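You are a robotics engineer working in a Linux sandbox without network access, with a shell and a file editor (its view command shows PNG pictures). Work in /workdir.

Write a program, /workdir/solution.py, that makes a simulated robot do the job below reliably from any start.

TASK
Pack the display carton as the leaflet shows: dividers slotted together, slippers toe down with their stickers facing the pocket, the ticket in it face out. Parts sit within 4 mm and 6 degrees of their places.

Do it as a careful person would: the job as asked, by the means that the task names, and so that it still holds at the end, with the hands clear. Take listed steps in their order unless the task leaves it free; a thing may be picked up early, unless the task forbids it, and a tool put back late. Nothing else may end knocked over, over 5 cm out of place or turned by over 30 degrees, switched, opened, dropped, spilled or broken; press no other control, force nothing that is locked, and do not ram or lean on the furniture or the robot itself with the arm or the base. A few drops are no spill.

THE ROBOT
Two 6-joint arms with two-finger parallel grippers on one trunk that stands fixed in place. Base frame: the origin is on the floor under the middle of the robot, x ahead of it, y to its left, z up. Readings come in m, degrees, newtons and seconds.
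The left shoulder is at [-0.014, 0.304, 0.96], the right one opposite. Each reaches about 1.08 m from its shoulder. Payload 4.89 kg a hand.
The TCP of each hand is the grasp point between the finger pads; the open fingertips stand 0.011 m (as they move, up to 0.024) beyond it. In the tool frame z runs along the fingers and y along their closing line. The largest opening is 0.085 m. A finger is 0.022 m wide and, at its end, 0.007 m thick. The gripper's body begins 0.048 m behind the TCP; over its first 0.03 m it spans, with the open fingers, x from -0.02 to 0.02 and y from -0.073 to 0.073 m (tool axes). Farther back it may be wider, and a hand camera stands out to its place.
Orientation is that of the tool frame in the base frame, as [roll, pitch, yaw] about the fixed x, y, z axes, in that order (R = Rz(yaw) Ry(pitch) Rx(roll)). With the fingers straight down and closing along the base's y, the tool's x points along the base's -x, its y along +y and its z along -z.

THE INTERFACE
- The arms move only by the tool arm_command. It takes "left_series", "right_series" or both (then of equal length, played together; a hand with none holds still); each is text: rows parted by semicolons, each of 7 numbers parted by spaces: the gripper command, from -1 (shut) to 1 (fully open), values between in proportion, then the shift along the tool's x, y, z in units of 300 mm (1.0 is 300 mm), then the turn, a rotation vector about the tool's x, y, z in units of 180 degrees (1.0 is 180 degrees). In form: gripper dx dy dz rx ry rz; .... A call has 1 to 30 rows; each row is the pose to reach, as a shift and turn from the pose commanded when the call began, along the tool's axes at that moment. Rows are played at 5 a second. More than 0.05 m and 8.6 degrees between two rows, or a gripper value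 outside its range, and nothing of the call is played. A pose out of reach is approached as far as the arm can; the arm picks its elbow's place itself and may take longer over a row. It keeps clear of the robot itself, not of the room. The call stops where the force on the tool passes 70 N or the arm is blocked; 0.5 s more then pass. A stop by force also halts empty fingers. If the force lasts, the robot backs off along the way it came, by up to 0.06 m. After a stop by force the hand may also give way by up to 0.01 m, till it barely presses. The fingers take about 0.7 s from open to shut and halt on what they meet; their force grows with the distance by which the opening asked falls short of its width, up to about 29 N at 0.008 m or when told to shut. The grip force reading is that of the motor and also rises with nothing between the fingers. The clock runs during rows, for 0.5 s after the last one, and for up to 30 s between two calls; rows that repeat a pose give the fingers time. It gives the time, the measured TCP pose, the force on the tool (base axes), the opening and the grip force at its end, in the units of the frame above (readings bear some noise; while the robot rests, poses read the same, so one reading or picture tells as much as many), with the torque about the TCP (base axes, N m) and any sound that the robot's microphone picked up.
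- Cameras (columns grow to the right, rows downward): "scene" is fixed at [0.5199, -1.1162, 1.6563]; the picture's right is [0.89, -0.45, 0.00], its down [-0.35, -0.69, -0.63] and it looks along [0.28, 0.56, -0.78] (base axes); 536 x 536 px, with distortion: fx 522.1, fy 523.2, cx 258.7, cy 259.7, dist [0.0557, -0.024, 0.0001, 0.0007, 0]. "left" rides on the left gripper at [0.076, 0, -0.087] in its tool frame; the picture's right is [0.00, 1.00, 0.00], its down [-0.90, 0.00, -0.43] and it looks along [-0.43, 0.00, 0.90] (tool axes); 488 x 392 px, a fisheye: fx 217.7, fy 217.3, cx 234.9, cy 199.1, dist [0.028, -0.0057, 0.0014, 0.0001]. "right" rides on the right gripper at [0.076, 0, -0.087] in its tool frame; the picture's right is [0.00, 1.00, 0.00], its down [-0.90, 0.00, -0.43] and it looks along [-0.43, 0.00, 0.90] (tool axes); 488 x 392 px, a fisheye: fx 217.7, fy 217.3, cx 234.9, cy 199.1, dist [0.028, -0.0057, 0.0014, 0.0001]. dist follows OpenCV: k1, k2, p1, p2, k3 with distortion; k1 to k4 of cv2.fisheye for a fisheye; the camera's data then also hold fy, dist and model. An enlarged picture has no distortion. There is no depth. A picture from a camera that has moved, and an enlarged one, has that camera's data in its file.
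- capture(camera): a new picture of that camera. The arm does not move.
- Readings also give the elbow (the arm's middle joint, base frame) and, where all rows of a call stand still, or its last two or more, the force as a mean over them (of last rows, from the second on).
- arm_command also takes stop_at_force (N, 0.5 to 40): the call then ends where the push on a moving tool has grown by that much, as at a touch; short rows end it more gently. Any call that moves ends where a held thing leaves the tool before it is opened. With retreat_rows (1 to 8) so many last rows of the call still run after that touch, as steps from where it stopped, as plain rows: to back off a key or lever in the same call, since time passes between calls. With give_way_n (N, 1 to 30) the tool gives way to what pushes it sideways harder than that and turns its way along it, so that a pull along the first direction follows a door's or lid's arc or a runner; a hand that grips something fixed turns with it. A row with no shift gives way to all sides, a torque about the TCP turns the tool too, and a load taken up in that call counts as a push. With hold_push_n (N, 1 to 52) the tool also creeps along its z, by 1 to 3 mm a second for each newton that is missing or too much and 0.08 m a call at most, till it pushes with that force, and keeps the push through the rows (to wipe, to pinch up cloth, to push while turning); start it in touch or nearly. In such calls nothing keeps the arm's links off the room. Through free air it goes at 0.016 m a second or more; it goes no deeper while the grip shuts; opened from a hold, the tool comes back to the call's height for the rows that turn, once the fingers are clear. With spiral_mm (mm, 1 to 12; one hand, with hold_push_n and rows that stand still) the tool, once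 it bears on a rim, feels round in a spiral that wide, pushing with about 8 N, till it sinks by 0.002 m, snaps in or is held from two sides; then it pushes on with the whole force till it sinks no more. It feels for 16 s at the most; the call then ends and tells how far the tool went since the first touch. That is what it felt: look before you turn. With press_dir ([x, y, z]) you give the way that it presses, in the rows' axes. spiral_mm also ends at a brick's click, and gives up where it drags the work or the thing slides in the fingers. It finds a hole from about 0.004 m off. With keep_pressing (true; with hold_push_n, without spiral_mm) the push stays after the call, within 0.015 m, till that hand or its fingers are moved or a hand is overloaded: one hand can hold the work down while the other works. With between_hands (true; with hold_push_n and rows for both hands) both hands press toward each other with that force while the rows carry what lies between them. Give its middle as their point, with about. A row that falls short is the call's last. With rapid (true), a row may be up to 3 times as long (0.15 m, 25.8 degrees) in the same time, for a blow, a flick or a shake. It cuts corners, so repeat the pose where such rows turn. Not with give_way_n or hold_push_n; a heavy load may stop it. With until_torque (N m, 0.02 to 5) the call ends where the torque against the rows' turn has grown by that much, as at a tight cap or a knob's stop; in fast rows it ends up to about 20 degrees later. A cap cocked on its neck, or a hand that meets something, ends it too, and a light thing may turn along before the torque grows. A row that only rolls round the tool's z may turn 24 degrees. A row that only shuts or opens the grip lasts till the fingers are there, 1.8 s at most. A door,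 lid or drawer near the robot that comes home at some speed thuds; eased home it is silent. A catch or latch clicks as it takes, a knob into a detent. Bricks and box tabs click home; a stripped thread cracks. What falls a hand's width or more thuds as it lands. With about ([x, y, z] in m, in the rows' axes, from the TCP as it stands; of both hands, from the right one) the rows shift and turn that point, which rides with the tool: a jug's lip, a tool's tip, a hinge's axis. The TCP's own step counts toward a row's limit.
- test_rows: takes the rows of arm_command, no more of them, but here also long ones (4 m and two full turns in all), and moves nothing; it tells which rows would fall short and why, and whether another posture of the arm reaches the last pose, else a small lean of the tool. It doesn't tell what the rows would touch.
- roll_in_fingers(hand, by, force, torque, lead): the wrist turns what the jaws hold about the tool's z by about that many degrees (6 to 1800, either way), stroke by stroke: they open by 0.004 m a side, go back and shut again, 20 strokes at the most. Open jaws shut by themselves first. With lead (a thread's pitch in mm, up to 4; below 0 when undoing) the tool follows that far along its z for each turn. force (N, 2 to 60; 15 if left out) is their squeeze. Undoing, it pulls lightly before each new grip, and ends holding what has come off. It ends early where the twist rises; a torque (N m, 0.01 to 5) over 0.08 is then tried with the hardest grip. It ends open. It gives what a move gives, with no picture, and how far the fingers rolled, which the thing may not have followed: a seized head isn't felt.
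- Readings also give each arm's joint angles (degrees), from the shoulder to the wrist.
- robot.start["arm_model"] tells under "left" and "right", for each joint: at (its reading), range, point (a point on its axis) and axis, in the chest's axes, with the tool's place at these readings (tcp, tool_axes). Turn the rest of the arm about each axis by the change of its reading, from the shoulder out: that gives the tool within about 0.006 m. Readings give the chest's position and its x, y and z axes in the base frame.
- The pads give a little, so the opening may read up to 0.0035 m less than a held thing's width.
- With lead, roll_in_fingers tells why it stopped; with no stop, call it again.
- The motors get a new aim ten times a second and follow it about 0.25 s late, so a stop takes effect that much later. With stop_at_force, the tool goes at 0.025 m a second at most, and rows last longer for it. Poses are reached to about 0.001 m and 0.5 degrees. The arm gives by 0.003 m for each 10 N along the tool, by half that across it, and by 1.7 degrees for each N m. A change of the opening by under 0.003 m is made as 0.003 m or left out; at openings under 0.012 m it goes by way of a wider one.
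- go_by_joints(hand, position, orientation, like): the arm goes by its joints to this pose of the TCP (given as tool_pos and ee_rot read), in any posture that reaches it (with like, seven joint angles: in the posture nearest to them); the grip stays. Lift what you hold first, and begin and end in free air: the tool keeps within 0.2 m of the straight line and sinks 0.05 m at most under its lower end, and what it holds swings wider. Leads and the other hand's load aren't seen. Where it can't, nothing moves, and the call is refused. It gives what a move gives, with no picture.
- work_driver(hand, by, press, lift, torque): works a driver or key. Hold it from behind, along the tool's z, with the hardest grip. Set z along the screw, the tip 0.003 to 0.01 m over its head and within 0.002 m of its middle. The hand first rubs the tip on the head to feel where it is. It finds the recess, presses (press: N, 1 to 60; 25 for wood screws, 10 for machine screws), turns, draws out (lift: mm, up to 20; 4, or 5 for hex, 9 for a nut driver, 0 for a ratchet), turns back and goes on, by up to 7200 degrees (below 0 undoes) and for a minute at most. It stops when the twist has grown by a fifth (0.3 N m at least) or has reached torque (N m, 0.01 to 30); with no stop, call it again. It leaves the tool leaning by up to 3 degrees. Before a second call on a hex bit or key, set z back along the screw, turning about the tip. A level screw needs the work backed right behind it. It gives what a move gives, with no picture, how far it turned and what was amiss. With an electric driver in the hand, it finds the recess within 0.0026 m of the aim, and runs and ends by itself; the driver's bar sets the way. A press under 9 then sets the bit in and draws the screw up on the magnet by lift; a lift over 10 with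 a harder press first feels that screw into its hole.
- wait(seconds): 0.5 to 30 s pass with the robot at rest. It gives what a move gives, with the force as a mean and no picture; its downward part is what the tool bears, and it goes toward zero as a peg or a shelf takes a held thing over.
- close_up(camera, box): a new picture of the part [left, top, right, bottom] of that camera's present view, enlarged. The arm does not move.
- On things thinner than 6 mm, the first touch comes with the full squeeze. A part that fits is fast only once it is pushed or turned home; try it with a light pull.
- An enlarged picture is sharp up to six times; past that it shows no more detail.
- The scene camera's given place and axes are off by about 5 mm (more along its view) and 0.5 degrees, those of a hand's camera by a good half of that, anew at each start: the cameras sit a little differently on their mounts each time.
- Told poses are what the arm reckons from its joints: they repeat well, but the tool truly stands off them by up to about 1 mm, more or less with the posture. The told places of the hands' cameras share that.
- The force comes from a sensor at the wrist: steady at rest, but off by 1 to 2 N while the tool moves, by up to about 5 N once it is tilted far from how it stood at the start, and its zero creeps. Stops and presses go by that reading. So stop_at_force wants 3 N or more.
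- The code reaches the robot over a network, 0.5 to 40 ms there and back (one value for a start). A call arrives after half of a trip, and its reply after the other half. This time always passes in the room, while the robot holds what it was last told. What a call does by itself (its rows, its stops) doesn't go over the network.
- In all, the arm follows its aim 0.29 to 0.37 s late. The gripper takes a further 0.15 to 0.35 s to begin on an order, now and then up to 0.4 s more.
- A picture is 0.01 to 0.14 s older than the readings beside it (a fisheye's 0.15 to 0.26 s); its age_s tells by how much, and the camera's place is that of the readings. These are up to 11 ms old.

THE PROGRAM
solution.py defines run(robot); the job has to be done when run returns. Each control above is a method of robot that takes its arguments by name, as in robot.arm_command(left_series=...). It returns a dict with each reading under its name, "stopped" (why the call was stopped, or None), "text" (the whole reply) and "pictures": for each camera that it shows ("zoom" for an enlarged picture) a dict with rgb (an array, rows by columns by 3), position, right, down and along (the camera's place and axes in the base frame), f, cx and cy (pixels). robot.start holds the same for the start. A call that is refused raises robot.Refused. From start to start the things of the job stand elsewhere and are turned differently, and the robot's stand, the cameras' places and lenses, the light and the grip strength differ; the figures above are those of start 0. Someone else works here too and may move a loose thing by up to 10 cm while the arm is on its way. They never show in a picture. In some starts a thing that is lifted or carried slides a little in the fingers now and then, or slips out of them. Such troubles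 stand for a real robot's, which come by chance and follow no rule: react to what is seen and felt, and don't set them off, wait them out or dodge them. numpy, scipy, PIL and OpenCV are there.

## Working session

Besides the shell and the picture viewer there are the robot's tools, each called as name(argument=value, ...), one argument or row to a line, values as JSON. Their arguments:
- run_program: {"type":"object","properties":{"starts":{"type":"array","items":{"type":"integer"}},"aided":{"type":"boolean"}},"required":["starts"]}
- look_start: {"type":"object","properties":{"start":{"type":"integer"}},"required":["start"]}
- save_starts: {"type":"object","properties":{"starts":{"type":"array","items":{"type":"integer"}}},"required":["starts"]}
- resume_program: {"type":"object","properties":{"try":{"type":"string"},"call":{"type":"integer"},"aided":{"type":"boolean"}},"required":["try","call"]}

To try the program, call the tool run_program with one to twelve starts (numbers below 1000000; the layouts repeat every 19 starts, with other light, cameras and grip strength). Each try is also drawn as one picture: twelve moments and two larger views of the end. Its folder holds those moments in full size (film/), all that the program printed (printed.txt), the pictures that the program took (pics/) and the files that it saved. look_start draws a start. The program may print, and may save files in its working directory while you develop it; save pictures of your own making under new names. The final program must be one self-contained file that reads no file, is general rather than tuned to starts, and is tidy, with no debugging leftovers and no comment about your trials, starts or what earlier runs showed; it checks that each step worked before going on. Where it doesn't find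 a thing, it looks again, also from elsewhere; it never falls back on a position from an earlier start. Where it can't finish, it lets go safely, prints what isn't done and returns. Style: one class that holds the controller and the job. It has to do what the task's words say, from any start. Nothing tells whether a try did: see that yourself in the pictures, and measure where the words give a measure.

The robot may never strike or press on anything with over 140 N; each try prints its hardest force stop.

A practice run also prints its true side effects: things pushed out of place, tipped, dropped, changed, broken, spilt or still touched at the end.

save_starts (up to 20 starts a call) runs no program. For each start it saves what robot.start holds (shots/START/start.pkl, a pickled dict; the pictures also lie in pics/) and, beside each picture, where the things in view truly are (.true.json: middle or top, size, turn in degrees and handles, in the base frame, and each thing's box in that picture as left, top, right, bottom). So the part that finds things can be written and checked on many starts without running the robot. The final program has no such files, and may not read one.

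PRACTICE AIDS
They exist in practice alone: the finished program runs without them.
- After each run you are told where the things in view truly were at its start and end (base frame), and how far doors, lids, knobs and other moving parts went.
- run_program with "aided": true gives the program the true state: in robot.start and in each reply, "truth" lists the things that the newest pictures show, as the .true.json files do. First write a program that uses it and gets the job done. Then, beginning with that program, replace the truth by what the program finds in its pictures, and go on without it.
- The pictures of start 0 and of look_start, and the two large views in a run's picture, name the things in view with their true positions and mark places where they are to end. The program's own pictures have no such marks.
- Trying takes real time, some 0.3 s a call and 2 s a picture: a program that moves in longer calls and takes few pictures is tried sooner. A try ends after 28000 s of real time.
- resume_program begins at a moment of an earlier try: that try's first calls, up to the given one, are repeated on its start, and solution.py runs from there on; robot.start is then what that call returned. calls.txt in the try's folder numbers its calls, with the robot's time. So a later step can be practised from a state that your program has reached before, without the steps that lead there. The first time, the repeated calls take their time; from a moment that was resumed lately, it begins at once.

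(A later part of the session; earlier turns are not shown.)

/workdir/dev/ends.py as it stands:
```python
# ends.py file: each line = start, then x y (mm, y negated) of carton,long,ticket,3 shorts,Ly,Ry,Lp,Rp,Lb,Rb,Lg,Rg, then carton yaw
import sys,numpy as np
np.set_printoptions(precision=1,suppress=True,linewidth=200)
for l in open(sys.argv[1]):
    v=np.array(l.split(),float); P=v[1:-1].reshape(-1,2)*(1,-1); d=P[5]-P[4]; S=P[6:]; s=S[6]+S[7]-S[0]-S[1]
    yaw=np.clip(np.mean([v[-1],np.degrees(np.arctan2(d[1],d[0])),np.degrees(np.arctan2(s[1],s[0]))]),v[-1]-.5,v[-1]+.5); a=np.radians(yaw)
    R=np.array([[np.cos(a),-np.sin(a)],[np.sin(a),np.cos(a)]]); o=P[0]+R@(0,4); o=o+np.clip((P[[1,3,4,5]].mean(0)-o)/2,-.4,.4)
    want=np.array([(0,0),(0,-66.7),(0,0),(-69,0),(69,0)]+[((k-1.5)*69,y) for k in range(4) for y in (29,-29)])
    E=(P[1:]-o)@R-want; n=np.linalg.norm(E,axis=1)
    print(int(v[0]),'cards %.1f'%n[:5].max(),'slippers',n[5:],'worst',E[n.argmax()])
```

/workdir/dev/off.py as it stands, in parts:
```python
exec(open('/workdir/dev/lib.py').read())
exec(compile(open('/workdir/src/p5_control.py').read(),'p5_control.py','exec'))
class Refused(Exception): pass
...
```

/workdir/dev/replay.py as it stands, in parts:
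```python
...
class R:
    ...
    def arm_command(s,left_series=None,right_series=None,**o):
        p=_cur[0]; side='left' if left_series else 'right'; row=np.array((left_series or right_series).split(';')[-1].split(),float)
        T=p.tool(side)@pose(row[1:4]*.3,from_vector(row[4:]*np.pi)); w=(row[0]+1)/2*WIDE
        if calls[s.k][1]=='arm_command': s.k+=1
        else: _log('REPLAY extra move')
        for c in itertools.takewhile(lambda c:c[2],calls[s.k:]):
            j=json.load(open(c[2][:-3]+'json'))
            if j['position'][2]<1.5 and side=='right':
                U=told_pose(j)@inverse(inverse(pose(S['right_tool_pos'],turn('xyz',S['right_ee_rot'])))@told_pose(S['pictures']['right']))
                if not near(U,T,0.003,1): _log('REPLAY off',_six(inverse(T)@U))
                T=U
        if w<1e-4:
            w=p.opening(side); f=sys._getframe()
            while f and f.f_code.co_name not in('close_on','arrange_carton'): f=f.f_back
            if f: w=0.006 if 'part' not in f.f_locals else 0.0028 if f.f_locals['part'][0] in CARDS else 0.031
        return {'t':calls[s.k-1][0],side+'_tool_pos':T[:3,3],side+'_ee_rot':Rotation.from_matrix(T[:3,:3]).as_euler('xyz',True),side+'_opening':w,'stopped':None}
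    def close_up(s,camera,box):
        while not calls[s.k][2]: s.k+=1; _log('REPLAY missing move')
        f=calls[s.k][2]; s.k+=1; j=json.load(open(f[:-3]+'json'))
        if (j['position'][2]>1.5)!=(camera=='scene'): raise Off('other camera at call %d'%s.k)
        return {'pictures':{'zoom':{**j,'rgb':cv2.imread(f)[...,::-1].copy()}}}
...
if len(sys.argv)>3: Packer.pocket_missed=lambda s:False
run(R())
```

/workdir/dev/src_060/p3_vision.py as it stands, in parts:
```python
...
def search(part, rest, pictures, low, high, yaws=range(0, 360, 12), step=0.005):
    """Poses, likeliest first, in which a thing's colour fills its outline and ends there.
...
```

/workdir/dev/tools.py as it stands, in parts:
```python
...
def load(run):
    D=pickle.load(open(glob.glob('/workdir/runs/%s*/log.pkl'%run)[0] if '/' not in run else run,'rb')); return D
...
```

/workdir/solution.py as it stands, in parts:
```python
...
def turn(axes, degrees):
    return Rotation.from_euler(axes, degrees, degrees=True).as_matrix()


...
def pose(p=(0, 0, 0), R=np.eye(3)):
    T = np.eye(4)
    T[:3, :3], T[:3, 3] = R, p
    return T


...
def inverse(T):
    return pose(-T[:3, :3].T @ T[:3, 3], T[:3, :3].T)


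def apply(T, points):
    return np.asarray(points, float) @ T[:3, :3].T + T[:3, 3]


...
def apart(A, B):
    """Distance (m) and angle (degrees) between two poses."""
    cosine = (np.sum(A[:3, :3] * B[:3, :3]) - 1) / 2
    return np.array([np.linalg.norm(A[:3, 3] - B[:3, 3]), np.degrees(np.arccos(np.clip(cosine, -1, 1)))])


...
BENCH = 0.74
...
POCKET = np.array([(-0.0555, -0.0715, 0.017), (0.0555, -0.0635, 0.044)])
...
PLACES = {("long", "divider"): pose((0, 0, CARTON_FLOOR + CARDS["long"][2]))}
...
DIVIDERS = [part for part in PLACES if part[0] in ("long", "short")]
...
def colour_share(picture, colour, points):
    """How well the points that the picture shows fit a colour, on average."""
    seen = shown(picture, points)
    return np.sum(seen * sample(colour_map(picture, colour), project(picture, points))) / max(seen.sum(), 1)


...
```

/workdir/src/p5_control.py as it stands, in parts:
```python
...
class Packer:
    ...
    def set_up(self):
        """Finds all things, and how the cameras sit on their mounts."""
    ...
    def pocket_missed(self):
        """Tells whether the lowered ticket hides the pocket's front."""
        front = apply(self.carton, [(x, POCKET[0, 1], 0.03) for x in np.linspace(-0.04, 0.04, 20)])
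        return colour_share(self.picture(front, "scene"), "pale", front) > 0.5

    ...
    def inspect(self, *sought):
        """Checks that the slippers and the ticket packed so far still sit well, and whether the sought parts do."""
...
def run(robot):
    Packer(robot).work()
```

run_program(
  starts=[1914,1915,1916,1917,1918,1919,1920,1921,1924,1928,1930,1931],
)

```text
start 1914: the program ran to its end; ended at 622 s after 337 calls; force stops 0; side effects: none; picture: runs/060_start1914/film.png
truly, at the start (base frame, m): display carton middle [0.882, -0.43, 0.782], turned -84.0 degrees; long divider middle [0.738, -0.42, 0.786], turned -90.0 degrees; size ticket middle [0.648, -0.497, 0.789], turned -90.0 degrees; short divider middle [0.693, -0.343, 0.786], turned -90.0 degrees; short divider middle [0.693, -0.497, 0.786], turned -90.0 degrees; short divider middle [0.648, -0.343, 0.786], turned -90.0 degrees; left yellow toddler slipper middle [0.859, -0.022, 0.766], turned 12.0 degrees; right yellow toddler slipper middle [0.645, -0.654, 0.766], turned -115.0 degrees; left pink toddler slipper middle [0.703, -0.789, 0.766], turned 68.0 degrees; right pink toddler slipper middle [0.883, -0.214, 0.766], turned -86.0 degrees; left blue toddler slipper middle [0.854, -0.644, 0.766], turned -93.0 degrees; right blue toddler slipper middle [0.697, -0.201, 0.766], turned -90.0 degrees; left green toddler slipper middle [0.681, -0.051, 0.766], turned -175.0 degrees; right green toddler slipper middle [0.935, -0.769, 0.766], turned -117.0 degrees; hinge pin middle [0.68, 0.16, 0.757], turned -90.0 degrees; timer knob middle [0.77, 0.12, 0.749], turned -90.0 degrees
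truly, at the end (base frame, m): display carton middle [0.886, -0.428, 0.782], turned -82.0 degrees; long divider middle [0.889, -0.427, 0.782], turned -83.0 degrees; size ticket middle [0.824, -0.437, 0.801], turned -83.0 degrees; short divider middle [0.889, -0.427, 0.782], turned 7.0 degrees; short divider middle [0.881, -0.359, 0.782], turned 7.0 degrees; short divider middle [0.898, -0.495, 0.782], turned 7.0 degrees; left yellow toddler slipper middle [0.906, -0.322, 0.82], turned 98.0 degrees; right yellow toddler slipper middle [0.846, -0.327, 0.82], turned 98.0 degrees; left pink toddler slipper middle [0.914, -0.39, 0.82], turned 97.0 degrees; right pink toddler slipper middle [0.856, -0.396, 0.82], turned 97.0 degrees; left blue toddler slipper middle [0.923, -0.459, 0.82], turned 97.0 degrees; right blue toddler slipper middle [0.866, -0.464, 0.82], turned 97.0 degrees; left green toddler slipper middle [0.932, -0.528, 0.82], turned 98.0 degrees; right green toddler slipper middle [0.873, -0.532, 0.82], turned 97.0 degrees; insulating bar middle [0.74, 0.49, 0.765], turned -90.0 degrees
The carton is packed.

start 1915: the program ran to its end; ended at 582 s after 300 calls; force stops 0; side effects: none; picture: runs/060_start1915/film.png
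truly, at the start (base frame, m): display carton middle [0.906, -0.431, 0.782], turned -96.0 degrees; long divider middle [0.738, -0.42, 0.786], turned -90.0 degrees; size ticket middle [0.648, -0.497, 0.789], turned -90.0 degrees; short divider middle [0.693, -0.343, 0.786], turned -90.0 degrees; short divider middle [0.693, -0.497, 0.786], turned -90.0 degrees; short divider middle [0.648, -0.343, 0.786], turned -90.0 degrees; left yellow toddler slipper middle [0.905, -0.037, 0.766], turned -90.0 degrees; right yellow toddler slipper middle [0.707, -0.627, 0.766], turned -77.0 degrees; left pink toddler slipper middle [0.669, -0.794, 0.766], turned 62.0 degrees; right pink toddler slipper middle [0.909, -0.212, 0.766], turned -97.0 degrees; left blue toddler slipper middle [0.894, -0.667, 0.766], turned 110.0 degrees; right blue toddler slipper middle [0.694, -0.219, 0.766], turned -86.0 degrees; left green toddler slipper middle [0.719, -0.058, 0.766], turned -110.0 degrees; right green toddler slipper middle [0.886, -0.798, 0.766], turned -102.0 degrees; hinge pin middle [0.679, 0.16, 0.757], turned -90.0 degrees; cartridge fuse middle [0.675, 0.234, 0.759], turned -90.0 degrees
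truly, at the end (base frame, m): display carton middle [0.909, -0.428, 0.782], turned -96.0 degrees; long divider middle [0.913, -0.429, 0.782], turned -96.0 degrees; size ticket middle [0.847, -0.421, 0.801], turned -96.0 degrees; short divider middle [0.914, -0.428, 0.782], turned -6.0 degrees; short divider middle [0.92, -0.36, 0.782], turned -6.0 degrees; short divider middle [0.906, -0.496, 0.782], turned -6.0 degrees; left yellow toddler slipper middle [0.952, -0.329, 0.82], turned 84.0 degrees; right yellow toddler slipper middle [0.895, -0.321, 0.82], turned 84.0 degrees; left pink toddler slipper middle [0.945, -0.397, 0.82], turned 85.0 degrees; right pink toddler slipper middle [0.888, -0.39, 0.82], turned 84.0 degrees; left blue toddler slipper middle [0.94, -0.465, 0.82], turned 84.0 degrees; right blue toddler slipper middle [0.881, -0.458, 0.82], turned 84.0 degrees; left green toddler slipper middle [0.931, -0.536, 0.82], turned 85.0 degrees; right green toddler slipper middle [0.875, -0.527, 0.82], turned 84.0 degrees; insulating bar middle [0.74, 0.49, 0.765], turned -90.0 degrees
The carton is packed.

start 1916: the program ran to its end; ended at 505 s after 261 calls; force stops 0; side effects: none; picture: runs/060_start1916/film.png
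truly, at the start (base frame, m): display carton middle [0.894, -0.442, 0.782], turned -83.0 degrees; long divider middle [0.738, -0.42, 0.786], turned -90.0 degrees; size ticket middle [0.648, -0.497, 0.789], turned -90.0 degrees; short divider middle [0.693, -0.343, 0.786], turned -90.0 degrees; short divider middle [0.693, -0.497, 0.786], turned -90.0 degrees; short divider middle [0.648, -0.343, 0.786], turned -90.0 degrees; left yellow toddler slipper middle [0.911, 0.031, 0.766], turned -111.0 degrees; right yellow toddler slipper middle [0.696, -0.638, 0.766], turned -87.0 degrees; left pink toddler slipper middle [0.732, -0.779, 0.766], turned 153.0 degrees; right pink toddler slipper middle [0.893, -0.16, 0.766], turned 91.0 degrees; left blue toddler slipper middle [0.911, -0.658, 0.766], turned -83.0 degrees; right blue toddler slipper middle [0.693, -0.184, 0.766], turned -93.0 degrees; left green toddler slipper middle [0.728, -0.053, 0.766], turned -11.0 degrees; right green toddler slipper middle [0.965, -0.774, 0.766], turned -91.0 degrees; hinge pin middle [0.68, 0.16, 0.757], turned -90.0 degrees; cartridge fuse middle [0.675, 0.234, 0.759], turned -90.0 degrees
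truly, at the end (base frame, m): display carton middle [0.895, -0.439, 0.782], turned -83.0 degrees; long divider middle [0.899, -0.439, 0.782], turned -83.0 degrees; size ticket middle [0.833, -0.446, 0.801], turned -83.0 degrees; short divider middle [0.899, -0.438, 0.782], turned 7.0 degrees; short divider middle [0.891, -0.37, 0.782], turned 6.0 degrees; short divider middle [0.907, -0.508, 0.782], turned 6.0 degrees; left yellow toddler slipper middle [0.915, -0.334, 0.82], turned 97.0 degrees; right yellow toddler slipper middle [0.859, -0.338, 0.82], turned 96.0 degrees; left pink toddler slipper middle [0.923, -0.401, 0.82], turned 97.0 degrees; right pink toddler slipper middle [0.865, -0.407, 0.82], turned 96.0 degrees; left blue toddler slipper middle [0.932, -0.473, 0.819], turned 96.0 degrees; right blue toddler slipper middle [0.873, -0.475, 0.82], turned 97.0 degrees; left green toddler slipper middle [0.94, -0.54, 0.82], turned 97.0 degrees; right green toddler slipper middle [0.882, -0.544, 0.82], turned 96.0 degrees; insulating bar middle [0.74, 0.49, 0.765], turned -90.0 degrees
The carton is packed.

start 1917: the program ran to its end; ended at 677 s after 359 calls; force stops 0; side effects: none; picture: runs/060_start1917/film.png
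truly, at the start (base frame, m): display carton middle [0.863, -0.386, 0.782], turned -98.0 degrees; long divider middle [0.738, -0.37, 0.786], turned -90.0 degrees; size ticket middle [0.648, -0.447, 0.789], turned -90.0 degrees; short divider middle [0.693, -0.293, 0.786], turned -90.0 degrees; short divider middle [0.693, -0.447, 0.786], turned -90.0 degrees; short divider middle [0.648, -0.293, 0.786], turned -90.0 degrees; left yellow toddler slipper middle [1.005, -0.02, 0.766], turned 132.0 degrees; right yellow toddler slipper middle [0.712, -0.61, 0.766], turned -100.0 degrees; left pink toddler slipper middle [0.723, -0.747, 0.766], turned -48.0 degrees; right pink toddler slipper middle [0.901, -0.155, 0.766], turned -91.0 degrees; left blue toddler slipper middle [0.904, -0.598, 0.766], turned -91.0 degrees; right blue toddler slipper middle [0.693, -0.166, 0.766], turned -97.0 degrees; left green toddler slipper middle [0.745, 0.035, 0.766], turned 158.0 degrees; right green toddler slipper middle [0.982, -0.72, 0.766], turned -50.0 degrees; hinge pin middle [0.68, 0.21, 0.757], turned -90.0 degrees; timer knob middle [0.77, 0.17, 0.749], turned -90.0 degrees
truly, at the end (base frame, m): display carton middle [0.867, -0.39, 0.782], turned -98.0 degrees; long divider middle [0.872, -0.391, 0.782], turned -98.0 degrees; size ticket middle [0.806, -0.383, 0.801], turned -98.0 degrees; short divider middle [0.872, -0.391, 0.782], turned -8.0 degrees; short divider middle [0.881, -0.321, 0.782], turned -8.0 degrees; short divider middle [0.862, -0.458, 0.782], turned -8.0 degrees; left yellow toddler slipper middle [0.914, -0.291, 0.82], turned 82.0 degrees; right yellow toddler slipper middle [0.856, -0.283, 0.82], turned 82.0 degrees; left pink toddler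 slipper middle [0.905, -0.363, 0.819], turned 82.0 degrees; right pink toddler slipper middle [0.848, -0.351, 0.82], turned 82.0 degrees; left blue toddler slipper middle [0.897, -0.429, 0.82], turned 82.0 degrees; right blue toddler slipper middle [0.838, -0.419, 0.82], turned 81.0 degrees; left green toddler slipper middle [0.886, -0.499, 0.82], turned 82.0 degrees; right green toddler slipper middle [0.829, -0.488, 0.82], turned 82.0 degrees; insulating bar middle [0.74, 0.54, 0.765], turned -90.0 degrees
left green: the arm did not arrive (stopped in row 9 (right hand): the held thing left the tool; the commanded pose is now the measured one)
left green: it is not where it was
The carton is packed.

start 1918: the program ran to its end; ended at 510 s after 260 calls; force stops 0; side effects: none; picture: runs/060_start1918/film.png
truly, at the start (base frame, m): display carton middle [0.895, -0.44, 0.782], turned -91.0 degrees; long divider middle [0.738, -0.47, 0.786], turned -90.0 degrees; size ticket middle [0.648, -0.547, 0.789], turned -90.0 degrees; short divider middle [0.693, -0.393, 0.786], turned -90.0 degrees; short divider middle [0.693, -0.547, 0.786], turned -90.0 degrees; short divider middle [0.648, -0.393, 0.786], turned -90.0 degrees; left yellow toddler slipper middle [0.962, -0.091, 0.766], turned 74.0 degrees; right yellow toddler slipper middle [0.723, -0.695, 0.766], turned -93.0 degrees; left pink toddler slipper middle [0.634, -0.832, 0.766], turned -130.0 degrees; right pink toddler slipper middle [0.884, -0.215, 0.766], turned -107.0 degrees; left blue toddler slipper middle [0.952, -0.73, 0.766], turned -114.0 degrees; right blue toddler slipper middle [0.708, -0.26, 0.766], turned -81.0 degrees; left green toddler slipper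 middle [0.704, -0.114, 0.766], turned 15.0 degrees; right green toddler slipper middle [0.801, -0.825, 0.766], turned 178.0 degrees; hinge pin middle [0.679, 0.11, 0.757], turned -90.0 degrees; cartridge fuse middle [0.675, 0.184, 0.759], turned -90.0 degrees
truly, at the end (base frame, m): display carton middle [0.896, -0.438, 0.782], turned -91.0 degrees; long divider middle [0.9, -0.438, 0.782], turned -91.0 degrees; size ticket middle [0.834, -0.437, 0.801], turned -91.0 degrees; short divider middle [0.9, -0.438, 0.782], turned -2.0 degrees; short divider middle [0.902, -0.369, 0.782], turned -2.0 degrees; short divider middle [0.899, -0.507, 0.782], turned -1.0 degrees; left yellow toddler slipper middle [0.931, -0.337, 0.82], turned 89.0 degrees; right yellow toddler slipper middle [0.873, -0.333, 0.82], turned 89.0 degrees; left pink toddler slipper middle [0.93, -0.406, 0.82], turned 89.0 degrees; right pink toddler slipper middle [0.87, -0.402, 0.82], turned 89.0 degrees; left blue toddler slipper middle [0.928, -0.475, 0.82], turned 89.0 degrees; right blue toddler slipper middle [0.87, -0.471, 0.82], turned 89.0 degrees; left green toddler slipper middle [0.927, -0.544, 0.82], turned 89.0 degrees; right green toddler slipper middle [0.869, -0.54, 0.82], turned 89.0 degrees; insulating bar middle [0.74, 0.44, 0.765], turned -90.0 degrees
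The carton is packed.

start 1919: the program ran to its end; ended at 767 s after 403 calls; force stops 0; side effects: none; picture: runs/060_start1919/film.png
truly, at the start (base frame, m): display carton middle [0.912, -0.487, 0.782], turned -76.0 degrees; long divider middle [0.738, -0.47, 0.786], turned -90.0 degrees; size ticket middle [0.648, -0.547, 0.789], turned -90.0 degrees; short divider middle [0.693, -0.393, 0.786], turned -90.0 degrees; short divider middle [0.693, -0.547, 0.786], turned -90.0 degrees; short divider middle [0.648, -0.393, 0.786], turned -90.0 degrees; left yellow toddler slipper middle [0.995, -0.105, 0.766], turned 106.0 degrees; right yellow toddler slipper middle [0.71, -0.688, 0.766], turned -86.0 degrees; left pink toddler slipper middle [0.695, -0.821, 0.766], turned -77.0 degrees; right pink toddler slipper middle [0.9, -0.258, 0.766], turned 71.0 degrees; left blue toddler slipper middle [0.899, -0.699, 0.766], turned -93.0 degrees; right blue toddler slipper middle [0.724, -0.268, 0.766], turned -91.0 degrees; left green toddler slipper middle [0.723, -0.132, 0.766], turned 70.0 degrees; right green toddler slipper middle [0.911, -0.832, 0.766], turned -58.0 degrees; hinge pin middle [0.68, 0.11, 0.757], turned -90.0 degrees; cartridge fuse middle [0.675, 0.184, 0.759], turned -90.0 degrees
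truly, at the end (base frame, m): display carton middle [0.917, -0.485, 0.782], turned -76.0 degrees; long divider middle [0.922, -0.484, 0.782], turned -76.0 degrees; size ticket middle [0.857, -0.5, 0.801], turned -76.0 degrees; short divider middle [0.921, -0.484, 0.782], turned 13.0 degrees; short divider middle [0.905, -0.417, 0.782], turned 13.0 degrees; short divider middle [0.938, -0.55, 0.782], turned 13.0 degrees; left yellow toddler slipper middle [0.927, -0.378, 0.82], turned 104.0 degrees; right yellow toddler slipper middle [0.867, -0.388, 0.819], turned 106.0 degrees; left pink toddler slipper middle [0.943, -0.445, 0.82], turned 103.0 degrees; right pink toddler slipper middle [0.885, -0.457, 0.82], turned 103.0 degrees; left blue toddler slipper middle [0.958, -0.511, 0.82], turned 103.0 degrees; right blue toddler slipper middle [0.901, -0.521, 0.819], turned 103.0 degrees; left green toddler slipper middle [0.975, -0.579, 0.82], turned 104.0 degrees; right green toddler slipper middle [0.918, -0.589, 0.82], turned 103.0 degrees; insulating bar middle [0.74, 0.44, 0.765], turned -90.0 degrees
The carton is packed.

start 1920: the program ran to its end; ended at 606 s after 308 calls; force stops 0; side effects: none; picture: runs/060_start1920/film.png
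truly, at the start (base frame, m): display carton middle [0.899, -0.427, 0.782], turned -79.0 degrees; long divider middle [0.738, -0.42, 0.786], turned -90.0 degrees; size ticket middle [0.648, -0.497, 0.789], turned -90.0 degrees; short divider middle [0.693, -0.343, 0.786], turned -90.0 degrees; short divider middle [0.693, -0.497, 0.786], turned -90.0 degrees; short divider middle [0.648, -0.343, 0.786], turned -90.0 degrees; left yellow toddler slipper middle [1.015, -0.041, 0.766], turned -149.0 degrees; right yellow toddler slipper middle [0.708, -0.653, 0.766], turned -91.0 degrees; left pink toddler slipper middle [0.783, -0.775, 0.766], turned -133.0 degrees; right pink toddler slipper middle [0.922, -0.199, 0.766], turned -91.0 degrees; left blue toddler slipper middle [0.882, -0.636, 0.766], turned -93.0 degrees; right blue toddler slipper middle [0.708, -0.173, 0.766], turned 45.0 degrees; left green toddler slipper middle [0.755, 0.023, 0.766], turned -61.0 degrees; right green toddler slipper middle [0.998, -0.751, 0.766], turned 89.0 degrees; hinge pin middle [0.679, 0.16, 0.757], turned -90.0 degrees; cartridge fuse middle [0.675, 0.234, 0.759], turned -90.0 degrees
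truly, at the end (base frame, m): display carton middle [0.9, -0.428, 0.782], turned -79.0 degrees; long divider middle [0.904, -0.427, 0.782], turned -79.0 degrees; size ticket middle [0.838, -0.441, 0.801], turned -79.0 degrees; short divider middle [0.903, -0.428, 0.782], turned 10.0 degrees; short divider middle [0.891, -0.359, 0.782], turned 10.0 degrees; short divider middle [0.916, -0.495, 0.782], turned 10.0 degrees; left yellow toddler slipper middle [0.912, -0.322, 0.82], turned 100.0 degrees; right yellow toddler slipper middle [0.855, -0.33, 0.82], turned 101.0 degrees; left pink toddler slipper middle [0.927, -0.39, 0.82], turned 101.0 degrees; right pink toddler slipper middle [0.867, -0.397, 0.82], turned 100.0 degrees; left blue toddler slipper middle [0.939, -0.458, 0.82], turned 101.0 degrees; right blue toddler slipper middle [0.88, -0.467, 0.82], turned 100.0 degrees; left green toddler slipper middle [0.951, -0.526, 0.819], turned 101.0 degrees; right green toddler slipper middle [0.895, -0.534, 0.82], turned 101.0 degrees; insulating bar middle [0.74, 0.49, 0.765], turned -90.0 degrees
The carton is packed.

start 1921: the program ran to its end; ended at 676 s after 363 calls; force stops 0; side effects: none; picture: runs/060_start1921/film.png
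truly, at the start (base frame, m): display carton middle [0.905, -0.449, 0.782], turned -90.0 degrees; long divider middle [0.738, -0.42, 0.786], turned -90.0 degrees; size ticket middle [0.648, -0.497, 0.789], turned -90.0 degrees; short divider middle [0.693, -0.343, 0.786], turned -90.0 degrees; short divider middle [0.693, -0.497, 0.786], turned -90.0 degrees; short divider middle [0.648, -0.343, 0.786], turned -90.0 degrees; left yellow toddler slipper middle [0.939, -0.024, 0.766], turned -78.0 degrees; right yellow toddler slipper middle [0.706, -0.645, 0.766], turned -85.0 degrees; left pink toddler slipper middle [0.73, -0.783, 0.766], turned -22.0 degrees; right pink toddler slipper middle [0.937, -0.137, 0.766], turned 84.0 degrees; left blue toddler slipper middle [0.903, -0.661, 0.766], turned -84.0 degrees; right blue toddler slipper middle [0.746, -0.159, 0.766], turned -74.0 degrees; left green toddler slipper middle [0.7, -0.03, 0.766], turned -94.0 degrees; right green toddler slipper middle [1.047, -0.765, 0.766], turned -97.0 degrees; hinge pin middle [0.679, 0.16, 0.757], turned -90.0 degrees; cartridge fuse middle [0.675, 0.234, 0.759], turned -90.0 degrees
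truly, at the end (base frame, m): display carton middle [0.908, -0.449, 0.782], turned -90.0 degrees; long divider middle [0.911, -0.449, 0.782], turned -90.0 degrees; size ticket middle [0.845, -0.449, 0.801], turned -90.0 degrees; short divider middle [0.912, -0.448, 0.782], turned 0.0 degrees; short divider middle [0.91, -0.38, 0.782], turned 0.0 degrees; short divider middle [0.912, -0.517, 0.782], turned 0.0 degrees; left yellow toddler slipper middle [0.939, -0.347, 0.82], turned 90.0 degrees; right yellow toddler slipper middle [0.882, -0.343, 0.819], turned 90.0 degrees; left pink toddler slipper middle [0.94, -0.416, 0.82], turned 90.0 degrees; right pink toddler slipper middle [0.883, -0.413, 0.82], turned 90.0 degrees; left blue toddler slipper middle [0.941, -0.483, 0.82], turned 90.0 degrees; right blue toddler slipper middle [0.882, -0.482, 0.82], turned 90.0 degrees; left green toddler slipper middle [0.941, -0.554, 0.82], turned 90.0 degrees; right green toddler slipper middle [0.883, -0.551, 0.82], turned 90.0 degrees; insulating bar middle [0.74, 0.49, 0.765], turned -90.0 degrees
short divider 2: it did not come up
short divider 3: it did not come up
right pink: the arm did not arrive (stopped in row 19 (right hand): the held thing left the tool; the commanded pose is now the measured one)
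The carton is packed.

start 1924: the program ran to its end; ended at 717 s after 373 calls; force stops 0; side effects: none; picture: runs/060_start1924/film.png
truly, at the start (base frame, m): display carton middle [0.897, -0.443, 0.782], turned 88.0 degrees; long divider middle [0.738, -0.47, 0.786], turned -90.0 degrees; size ticket middle [0.648, -0.547, 0.789], turned -90.0 degrees; short divider middle [0.693, -0.393, 0.786], turned -90.0 degrees; short divider middle [0.693, -0.547, 0.786], turned -90.0 degrees; short divider middle [0.648, -0.393, 0.786], turned -90.0 degrees; left yellow toddler slipper middle [0.987, -0.103, 0.766], turned 94.0 degrees; right yellow toddler slipper middle [0.711, -0.703, 0.766], turned -80.0 degrees; left pink toddler slipper middle [0.679, -0.852, 0.766], turned -70.0 degrees; right pink toddler slipper middle [0.889, -0.224, 0.766], turned -88.0 degrees; left blue toddler slipper middle [0.894, -0.677, 0.766], turned -94.0 degrees; right blue toddler slipper middle [0.692, -0.254, 0.766], turned -99.0 degrees; left green toddler slipper middle [0.676, -0.11, 0.766], turned 28.0 degrees; right green toddler slipper middle [0.99, -0.807, 0.766], turned 82.0 degrees; hinge pin middle [0.679, 0.11, 0.757], turned -90.0 degrees; cartridge fuse middle [0.675, 0.184, 0.759], turned -90.0 degrees
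truly, at the end (base frame, m): display carton middle [0.894, -0.435, 0.782], turned -90.0 degrees; long divider middle [0.898, -0.435, 0.782], turned -90.0 degrees; size ticket middle [0.832, -0.434, 0.801], turned -90.0 degrees; short divider middle [0.898, -0.435, 0.782], turned -1.0 degrees; short divider middle [0.898, -0.365, 0.782], turned 0.0 degrees; short divider middle [0.898, -0.503, 0.782], turned 0.0 degrees; left yellow toddler slipper middle [0.926, -0.331, 0.82], turned 90.0 degrees; right yellow toddler slipper middle [0.869, -0.33, 0.82], turned 90.0 degrees; left pink toddler slipper middle [0.928, -0.401, 0.82], turned 90.0 degrees; right pink toddler slipper middle [0.868, -0.398, 0.82], turned 90.0 degrees; left blue toddler slipper middle [0.927, -0.469, 0.82], turned 90.0 degrees; right blue toddler slipper middle [0.869, -0.467, 0.82], turned 89.0 degrees; left green toddler slipper middle [0.928, -0.54, 0.82], turned 90.0 degrees; right green toddler slipper middle [0.87, -0.536, 0.82], turned 90.0 degrees; insulating bar middle [0.74, 0.44, 0.765], turned -90.0 degrees
short divider 2: it did not come up
The carton is packed.

start 1928: the program ran to its end; ended at 589 s after 312 calls; force stops 0; side effects: none; picture: runs/060_start1928/film.png
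truly, at the start (base frame, m): display carton middle [0.878, -0.474, 0.782], turned -83.0 degrees; long divider middle [0.738, -0.47, 0.786], turned -90.0 degrees; size ticket middle [0.648, -0.547, 0.789], turned -90.0 degrees; short divider middle [0.693, -0.393, 0.786], turned -90.0 degrees; short divider middle [0.693, -0.547, 0.786], turned -90.0 degrees; short divider middle [0.648, -0.393, 0.786], turned -90.0 degrees; left yellow toddler slipper middle [0.969, -0.103, 0.766], turned -34.0 degrees; right yellow toddler slipper middle [0.722, -0.702, 0.766], turned -97.0 degrees; left pink toddler slipper middle [0.73, -0.834, 0.766], turned -86.0 degrees; right pink toddler slipper middle [0.884, -0.249, 0.766], turned 89.0 degrees; left blue toddler slipper middle [0.911, -0.689, 0.766], turned -92.0 degrees; right blue toddler slipper middle [0.693, -0.197, 0.766], turned -68.0 degrees; left green toddler slipper middle [0.746, -0.069, 0.766], turned 69.0 degrees; right green toddler slipper middle [0.967, -0.826, 0.766], turned -141.0 degrees; hinge pin middle [0.68, 0.11, 0.757], turned -90.0 degrees; cartridge fuse middle [0.675, 0.184, 0.759], turned -90.0 degrees
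truly, at the end (base frame, m): display carton middle [0.88, -0.473, 0.782], turned -83.0 degrees; long divider middle [0.884, -0.473, 0.782], turned -83.0 degrees; size ticket middle [0.818, -0.482, 0.801], turned -83.0 degrees; short divider middle [0.884, -0.473, 0.782], turned 6.0 degrees; short divider middle [0.876, -0.405, 0.782], turned 7.0 degrees; short divider middle [0.893, -0.54, 0.782], turned 7.0 degrees; left yellow toddler slipper middle [0.9, -0.368, 0.82], turned 97.0 degrees; right yellow toddler slipper middle [0.84, -0.372, 0.82], turned 97.0 degrees; left pink toddler slipper middle [0.909, -0.438, 0.819], turned 97.0 degrees; right pink toddler slipper middle [0.851, -0.442, 0.82], turned 97.0 degrees; left blue toddler slipper middle [0.917, -0.504, 0.82], turned 97.0 degrees; right blue toddler slipper middle [0.86, -0.509, 0.82], turned 97.0 degrees; left green toddler slipper middle [0.926, -0.573, 0.82], turned 97.0 degrees; right green toddler slipper middle [0.868, -0.577, 0.82], turned 97.0 degrees; insulating bar middle [0.74, 0.44, 0.765], turned -90.0 degrees
left blue: it did not come up
The carton is packed.

start 1930: the program ran to its end; ended at 640 s after 325 calls; force stops 0; side effects: none; picture: runs/060_start1930/film.png
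truly, at the start (base frame, m): display carton middle [0.949, -0.376, 0.782], turned -94.0 degrees; long divider middle [0.788, -0.42, 0.786], turned -90.0 degrees; size ticket middle [0.698, -0.497, 0.789], turned -90.0 degrees; short divider middle [0.743, -0.343, 0.786], turned -90.0 degrees; short divider middle [0.743, -0.497, 0.786], turned -90.0 degrees; short divider middle [0.698, -0.343, 0.786], turned -90.0 degrees; left yellow toddler slipper middle [0.965, -0.006, 0.766], turned 38.0 degrees; right yellow toddler slipper middle [0.77, -0.648, 0.766], turned -98.0 degrees; left pink toddler slipper middle [0.749, -0.79, 0.766], turned -111.0 degrees; right pink toddler slipper middle [0.933, -0.148, 0.766], turned 76.0 degrees; left blue toddler slipper middle [0.949, -0.602, 0.766], turned -111.0 degrees; right blue toddler slipper middle [0.741, -0.147, 0.766], turned -88.0 degrees; left green toddler slipper middle [0.785, 0.002, 0.766], turned 48.0 degrees; right green toddler slipper middle [0.896, -0.79, 0.766], turned -4.0 degrees; hinge pin middle [0.729, 0.16, 0.757], turned -90.0 degrees; cartridge fuse middle [0.725, 0.234, 0.759], turned -90.0 degrees
truly, at the end (base frame, m): display carton middle [0.922, -0.376, 0.782], turned -95.0 degrees; long divider middle [0.926, -0.376, 0.782], turned -95.0 degrees; size ticket middle [0.859, -0.37, 0.801], turned -95.0 degrees; short divider middle [0.926, -0.376, 0.782], turned -5.0 degrees; short divider middle [0.931, -0.307, 0.782], turned -5.0 degrees; short divider middle [0.92, -0.445, 0.782], turned -5.0 degrees; left yellow toddler slipper middle [0.962, -0.277, 0.82], turned 85.0 degrees; right yellow toddler slipper middle [0.905, -0.268, 0.819], turned 85.0 degrees; left pink toddler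 slipper middle [0.956, -0.346, 0.82], turned 86.0 degrees; right pink toddler slipper middle [0.901, -0.338, 0.82], turned 85.0 degrees; left blue toddler slipper middle [0.951, -0.415, 0.819], turned 85.0 degrees; right blue toddler slipper middle [0.893, -0.407, 0.82], turned 85.0 degrees; left green toddler slipper middle [0.945, -0.483, 0.82], turned 85.0 degrees; right green toddler slipper middle [0.889, -0.476, 0.82], turned 85.0 degrees
The carton is packed.

start 1931: the program ran to its end; ended at 618 s after 326 calls; force stops 0; side effects: none; picture: runs/060_start1931/film.png
truly, at the start (base frame, m): display carton middle [0.913, -0.453, 0.782], turned -88.0 degrees; long divider middle [0.738, -0.47, 0.786], turned -90.0 degrees; size ticket middle [0.648, -0.547, 0.789], turned -90.0 degrees; short divider middle [0.693, -0.393, 0.786], turned -90.0 degrees; short divider middle [0.693, -0.547, 0.786], turned -90.0 degrees; short divider middle [0.648, -0.393, 0.786], turned -90.0 degrees; left yellow toddler slipper middle [0.933, -0.046, 0.766], turned 27.0 degrees; right yellow toddler slipper middle [0.712, -0.698, 0.766], turned -82.0 degrees; left pink toddler slipper middle [0.681, -0.828, 0.766], turned 48.0 degrees; right pink toddler slipper middle [0.898, -0.257, 0.766], turned 88.0 degrees; left blue toddler slipper middle [0.903, -0.678, 0.766], turned -64.0 degrees; right blue toddler slipper middle [0.691, -0.262, 0.766], turned 78.0 degrees; left green toddler slipper middle [0.786, -0.116, 0.766], turned -22.0 degrees; right green toddler slipper middle [0.903, -0.865, 0.766], turned -20.0 degrees; hinge pin middle [0.679, 0.11, 0.757], turned -90.0 degrees; cartridge fuse middle [0.675, 0.184, 0.759], turned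 -90.0 degrees
truly, at the end (base frame, m): display carton middle [0.916, -0.45, 0.782], turned -88.0 degrees; long divider middle [0.92, -0.45, 0.782], turned -88.0 degrees; size ticket middle [0.854, -0.454, 0.801], turned -88.0 degrees; short divider middle [0.92, -0.449, 0.782], turned 2.0 degrees; short divider middle [0.918, -0.381, 0.782], turned 2.0 degrees; short divider middle [0.922, -0.519, 0.782], turned 2.0 degrees; left yellow toddler slipper middle [0.945, -0.346, 0.82], turned 93.0 degrees; right yellow toddler slipper middle [0.885, -0.346, 0.82], turned 92.0 degrees; left pink toddler slipper middle [0.947, -0.414, 0.82], turned 93.0 degrees; right pink toddler slipper middle [0.888, -0.413, 0.819], turned 92.0 degrees; left blue toddler slipper middle [0.95, -0.486, 0.82], turned 93.0 degrees; right blue toddler slipper middle [0.892, -0.483, 0.82], turned 92.0 degrees; left green toddler slipper middle [0.953, -0.553, 0.82], turned 92.0 degrees; right green toddler slipper middle [0.894, -0.553, 0.82], turned 92.0 degrees; insulating bar middle [0.74, 0.44, 0.765], turned -90.0 degrees
right pink: it is not where it was
The carton is packed.
```

```bash
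cd /workdir && cp solution.py dev/solution_060.py && cat > dev/e060.txt <<'E'
1914 886 428 889 427 824 437 889 427 881 359 898 495 906 322 846 327 914 390 856 396 923 459 866 464 932 528 873 532 -82
1915 909 428 913 429 847 421 914 428 920 360 906 496 952 329 895 321 945 397 888 390 940 465 881 458 931 536 875 527 -96
1916 895 439 899 439 833 446 899 438 891 370 907 508 915 334 859 338 923 401 865 407 932 473 873 475 940 540 882 544 -83
1917 867 390 872 391 806 383 872 391 881 321 862 458 914 291 856 283 905 363 848 351 897 429 838 419 886 499 829 488 -98
1918 896 438 900 438 834 437 900 438 902 369 899 507 931 337 873 333 930 406 870 402 928 475 870 471 927 544 869 540 -91
1919 917 485 922 484 857 500 921 484 905 417 938 550 927 378 867 388 943 445 885 457 958 511 901 521 975 579 918 589 -76
1920 900 428 904 427 838 441 903 428 891 359 916 495 912 322 855 330 927 390 867 397 939 458 880 467 951 526 895 534 -79
1921 908 449 911 449 845 449 912 448 910 380 912 517 939 347 882 343 940 416 883 413 941 483 882 482 941 554 883 551 -90
1924 894 435 898 435 832 434 898 435 898 365 898 503 926 331 869 330 928 401 868 398 927 469 869 467 928 540 870 536 -90
1928 880 473 884 473 818 482 884 473 876 405 893 540 900 368 840 372 909 438 851 442 917 504 860 509 926 573 868 577 -83
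1930 922 376 926 376 859 370 926 376 931 307 920 445 962 277 905 268 956 346 901 338 951 415 893 407 945 483 889 476 -95
1931 916 450 920 450 854 454 920 449 918 381 922 519 945 346 885 346 947 414 888 413 950 486 892 483 953 553 894 553 -88
E
python3 dev/ends.py dev/e060.txt; python3 - <<'E'
import glob,cv2,json,numpy as np
ims=[]
for d in sorted(glob.glob('/workdir/runs/060_*')):
    f=sorted(glob.glob(d+'/pics/*_zoom.png'),key=lambda s:int(s.split('/')[-1].split('_')[0]))
    f=[x for x in f[-6:] if json.load(open(x[:-3]+'json'))['position'][2]>1.5][-1]
    im=cv2.resize(cv2.imread(f),(320,320),interpolation=cv2.INTER_AREA); cv2.putText(im,d[-4:],(4,310),0,.6,(0,255,255),2); ims.append(im)
cv2.imwrite('/tmp/ends060.png',np.vstack([np.hstack(ims[k:k+4]) for k in (0,4,8)]))
E
```

```text
1914 cards 1.2 slippers [1.6 1.9 0.8 0.9 1.3 1.4 1.9 2.1] worst [-1.8 -1.1]
1915 cards 1.0 slippers [0.8 1.4 0.5 1.1 1.7 1.7 1.8 1.9] worst [-1.5  1.1]
1916 cards 0.8 slippers [1.7 1.6 0.7 1.4 3.5 1.8 2.  0.9] worst [ 3.5 -0.3]
1917 cards 1.8 slippers [0.8 1.2 2.8 1.4 1.7 1.6 2.1 1.1] worst [2.8 0.6]
1918 cards 0.6 slippers [1.9 1.  1.9 2.1 2.  1.1 1.9 1. ] worst [-0.9 -1.8]
1919 cards 0.9 slippers [3.  2.7 2.5 0.5 0.7 3.4 1.8 2.3] worst [-3.3  0.5]
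1920 cards 1.3 slippers [2.  1.3 2.4 2.5 2.3 1.7 2.6 0.5] worst [ 2.4 -1. ]
1921 cards 1.2 slippers [2.2 2.5 2.  1.6 0.1 1.7 2.  1.5] worst [-2.4  0.1]
1924 cards 1.1 slippers [0.8 1.3 1.4 2.5 0.2 2.3 2.  2.4] worst [-2.3 -0.9]
1928 cards 1.1 slippers [1.7 2.8 3.3 0.  0.8 1.5 1.4 2. ] worst [3.3 0. ]
1930 cards 0.8 slippers [2.  2.7 2.4 1.8 2.3 1.6 1.8 1.1] worst [-2.6 -0.7]
1931 cards 2.0 slippers [0.7 2.8 0.8 3.8 2.7 2.3 0.9 1.4] worst [-3.4 -1.7]Traceback (most recent call last):
  File "<stdin>", line 5, in <module>
IndexError: list index out of range
```

View /tmp/ends060.png

```text
The path /tmp/ends060.png does not exist. Please provide a valid path.
```

```bash
cd /workdir && python3 - <<'E'
import glob,cv2,json,numpy as np
ims=[]
for d in sorted(glob.glob('/workdir/runs/060_*')):
    f=sorted(glob.glob(d+'/pics/*_zoom.png'),key=lambda s:int(s.split('/')[-1].split('_')[0]))
    at=json.load(open(d+'/pics/000_scene.json'))['position']
    f=[x for x in f if np.allclose(json.load(open(x[:-3]+'json'))['position'],at,atol=.01)][-1]
    im=cv2.resize(cv2.imread(f),(320,320),interpolation=cv2.INTER_AREA); cv2.putText(im,d[-4:],(4,310),0,.6,(0,255,255),2); ims.append(im)
cv2.imwrite('/tmp/ends060.png',np.vstack([np.hstack(ims[k:k+4]) for k in (0,4,8)]))
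E
sed -i "s/j\['position'\]\[2\]<1.5/j['position'][2]<1.4/; s/j\['position'\]\[2\]>1.5/j['position'][2]>1.4/" dev/replay.py
```

```text
(no output)
```

View /tmp/ends060.png

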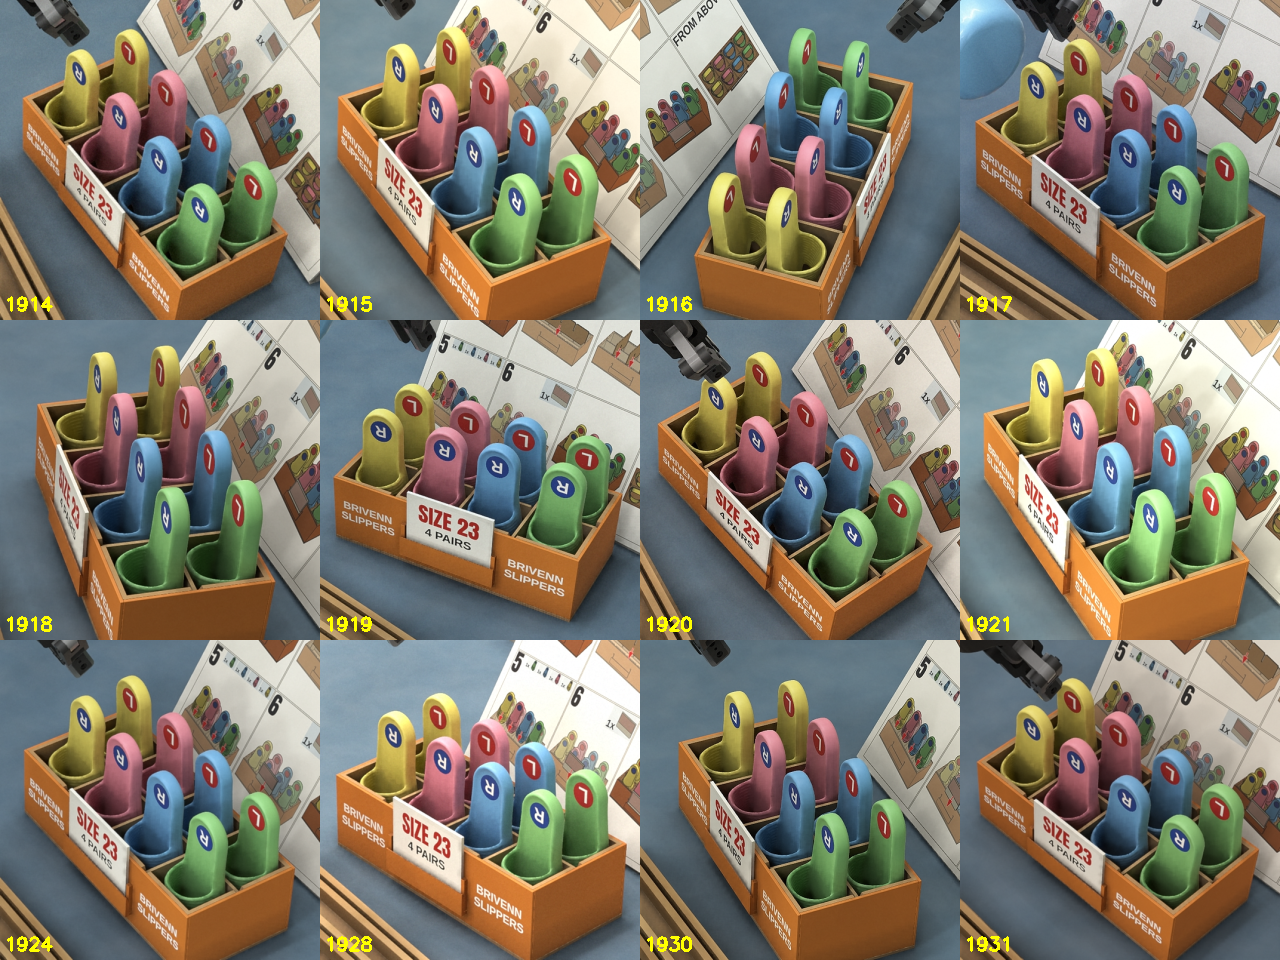

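save_starts(
  starts=[1931,1916],
)

```text
shots/1931: start.pkl, pics/000_scene.true.json, pics/000_right.true.json, pics/000_left.true.json
shots/1916: start.pkl, pics/000_scene.true.json, pics/000_right.true.json, pics/000_left.true.json
```

```bash
cd /workdir && cat > /tmp/t6.py <<'E'
import glob,json,numpy as np,collections
C={}
for f in glob.glob('/workdir/shots/*/pics/000_scene.true.json'):
    t=json.load(open(f)); t=t if isinstance(t,list) else next(v for v in t.values() if isinstance(v,list))
    c=[x for x in t if 'carton' in x['name']]
    if c: C[int(f.split('/')[3])%19]=c[0]
A=collections.defaultdict(dict)
for f in glob.glob('/workdir/runs/*/pics/000_scene.json')+glob.glob('/workdir/shots/*/pics/000_scene.json'):
    import re
    n=int(re.search(r'(?:start|shots/)(\d+)',f)[1]); c=C[n%19]; d=np.subtract(json.load(open(f))['position'],c['centre'])
    yaw=c['yaw'] if c['yaw']<0 else c['yaw']-180
    A[n%19][n]=round((np.degrees(np.arctan2(d[1],d[0]))-(yaw-90)+180)%360-180)
for k in sorted(A): print(k,sorted(A[k].values()))
print([(n,a) for v in A.values() for n,a in v.items() if abs(a)>84])
E
python3 /tmp/t6.py; export OMP_NUM_THREADS=1; for n in 1931 1916; do (python3 dev/replay.py 060_start$n shots/$n/start.pkl | head -3 | cut -c1-100) & done; wait; for n in 1931 1916; do echo $n; grep "PLACED" /tmp/rp/060_start$n/out.txt | tail -10 | cut -c1-100; done
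```

```text
0 [24, 26, 34, 38, 41, 44, 44, 47, 52]
1 [32, 32, 35, 39, 40, 45, 52, 52]
2 [46, 48, 52, 55, 59, 59, 59, 62, 67]
3 [-54, 51, 55, 56, 59, 64, 64]
4 [-86, -77, -65, -59, 26, 28, 32]
5 [-43, 48, 53, 55, 55, 58, 60, 64, 65]
6 [-61, -48, 34, 41, 50, 52, 56]
7 [-44, 52, 52, 53, 54, 59, 59, 62, 67, 74]
8 [-43, 57, 57, 64, 66, 71, 72]
9 [39, 41, 47, 48, 50, 57, 58, 63]
10 [42, 45, 46, 51, 51, 55, 56]
11 [-64, -54, -44, 50, 50, 52, 55, 55, 62]
12 [42, 45, 50, 52, 57, 57, 61, 67]
13 [-31, -27, 64, 68, 72, 78, 81]
14 [-78, -72, 26, 50, 51, 52, 56]
15 [-53, 54, 62, 63, 65, 65, 67]
16 [-71, -69, 32, 34, 38, 42, 45]
17 [-58, -58, -54, 48, 65, 67, 70]
18 [-50, -38, 50, 61, 62, 70, 72]
[(80, -86)]
EXC inspect other camera at call 183
EXC ther camera at call %d'%s.k)
                                                  ^^^^^^^^^^^^^^^^^^^^^^^^^^^^^^^^^^^^^^^^
The carton is packed.
1931
  148 c79 PLACED ('short', 'divider 3') [ 0.3  0.  -0.7 -0.   0.   0.1] 
  187 c99 PLACED ('left', 'green') [ 0.7 -0.2  0.3 -0.1 -3.  -1.5] 
  225 c119 PLACED ('left', 'blue') [ 2.3 -1.3  0.4 -1.1 -1.4 -0.7] 
  280 c145 PLACED ('left', 'pink') [ 1.8 -0.8  0.3 -0.8 -1.8  0.5] 
  334 c171 PLACED ('left', 'yellow') [ 1.3 -0.5  0.3 -1.  -3.2 -0. ] 
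  336 c175 PLACED ('left', 'green') [ 0.4 -0.8  0.3 -0.3 -2.3  0.2] 
  336 c175 PLACED ('left', 'blue') [ 2.1 -1.1  0.4  0.1 -0.9  0.7] 
  336 c175 PLACED ('left', 'pink') [ 2.1 -0.5  0.4 -0.4 -1.4  1.3] 
  336 c175 PLACED ('left', 'yellow') [ 1.7 -2.5  1.7 -2.4 -3.7 -0.6] NOTE bad q 0.79 f235
  343 c202 PLACED ('left', 'yellow') [ 0.7  0.5  0.3 -0.9 -3.6  0.7] NOTE bad q 0.93 f242
1916
  496 c255 PLACED ('ticket', 'card') [-0.4 -0.   0.2 -0.2 -0.1  0.1] 
  500 c259 PLACED ('left', 'green') [ 1.8 -0.1  0.3 -0.3 -0.3 -0.2] 
  500 c259 PLACED ('left', 'blue') [ 2.3 -0.6  0.3 -0.5  0.5 -0.9] 
  500 c259 PLACED ('left', 'pink') [-1.1  0.5  0.2 -0.3 -3.6 -0.4] 
  500 c259 PLACED ('left', 'yellow') [ 0.5 -0.3  0.3 -0.5 -1.6 -0.2] 
  500 c259 PLACED ('right', 'yellow') [-1.2  2.2  0.3 -0.2  1.6 -0.4] 
  500 c259 PLACED ('right', 'pink') [-1.7 -0.5  0.3 -0.4  2.2 -0.6] 
  500 c259 PLACED ('right', 'blue') [-1.8 -0.5  0.3 -0.5  2.6  0. ] 
  500 c259 PLACED ('right', 'green') [-0.6  0.   0.3 -0.7  3.1 -0.3] 
  500 c259 PLACED ('ticket', 'card') [-0.7 -0.1  1.5 -0.2 -0.  -0. ] 
```

```bash
cd /workdir && python3 - <<'E'
p='src/p5_control.py'; s=open(p).read()
old='''        """Tells whether the lowered ticket hides the pocket's front."""
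        front = apply(self.carton, [(x, POCKET[0, 1], 0.03) for x in np.linspace(-0.04, 0.04, 20)])
        return colour_share('''
new='''        """Tells whether the scene camera sees the lowered ticket in front of the pocket."""
        front = apply(self.carton, [(x, POCKET[0, 1], 0.03) for x in np.linspace(-0.04, 0.04, 20)])
        faced = apply(inverse(self.carton), self.scene["pose"][:3, 3])[1] < POCKET[0, 1]
        return faced and colour_share('''
assert old in s or new in s
open(p,'w').write(s.replace(old,new))
p='dev/replay.py'; s=open(p).read()
if 'LAST' not in s:
    s=s.replace("run(R())","""if os.environ.get('LAST'):
    def job(p):
        p.set_up(); ks=[k for k in range(len(calls)-2) if all(c[2] for c in calls[k:k+3])]
        p.loose={}; p.packed=dict(PLACES); x,y,a=map(float,os.environ['LAST'].split())
        p.carton=pose((x/1e3,-y/1e3,BENCH),turn('z',a))@pose((0,.004,0)); p.robot.r.k=ks[-1]-1; p.inspect()
        A=np.array([apart(p.packed[k] if k in p.packed else inverse(p.carton)@p.loose[k],PLACES[k]) for k in PLACES if k not in DIVIDERS])
        print(name,'mm',A[:,0]*1e3,'max deg %.1f'%A[:,1].max())
run(R())""")
    open(p,'w').write(s)
E
./build.sh; awk 'length>120' solution.py; diff solution.py dev/solution_060.py; LAST="916 450 -88" python3 dev/replay.py 060_start1931 shots/1931/start.pkl
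```

```text
1829 solution.py
1614c1614
<         """Tells whether the scene camera sees the lowered ticket in front of the pocket."""
---
>         """Tells whether the lowered ticket hides the pocket's front."""
1616,1617c1616
<         faced = apply(inverse(self.carton), self.scene["pose"][:3, 3])[1] < POCKET[0, 1]
<         return faced and colour_share(self.picture(front, "scene"), "pale", front) > 0.5
---
>         return colour_share(self.picture(front, "scene"), "pale", front) > 0.5
060_start1931 mm [1.6 2.6 0.9 0.7 1.2 2.7 1.4 0.5 2.3] max deg 3.3
```

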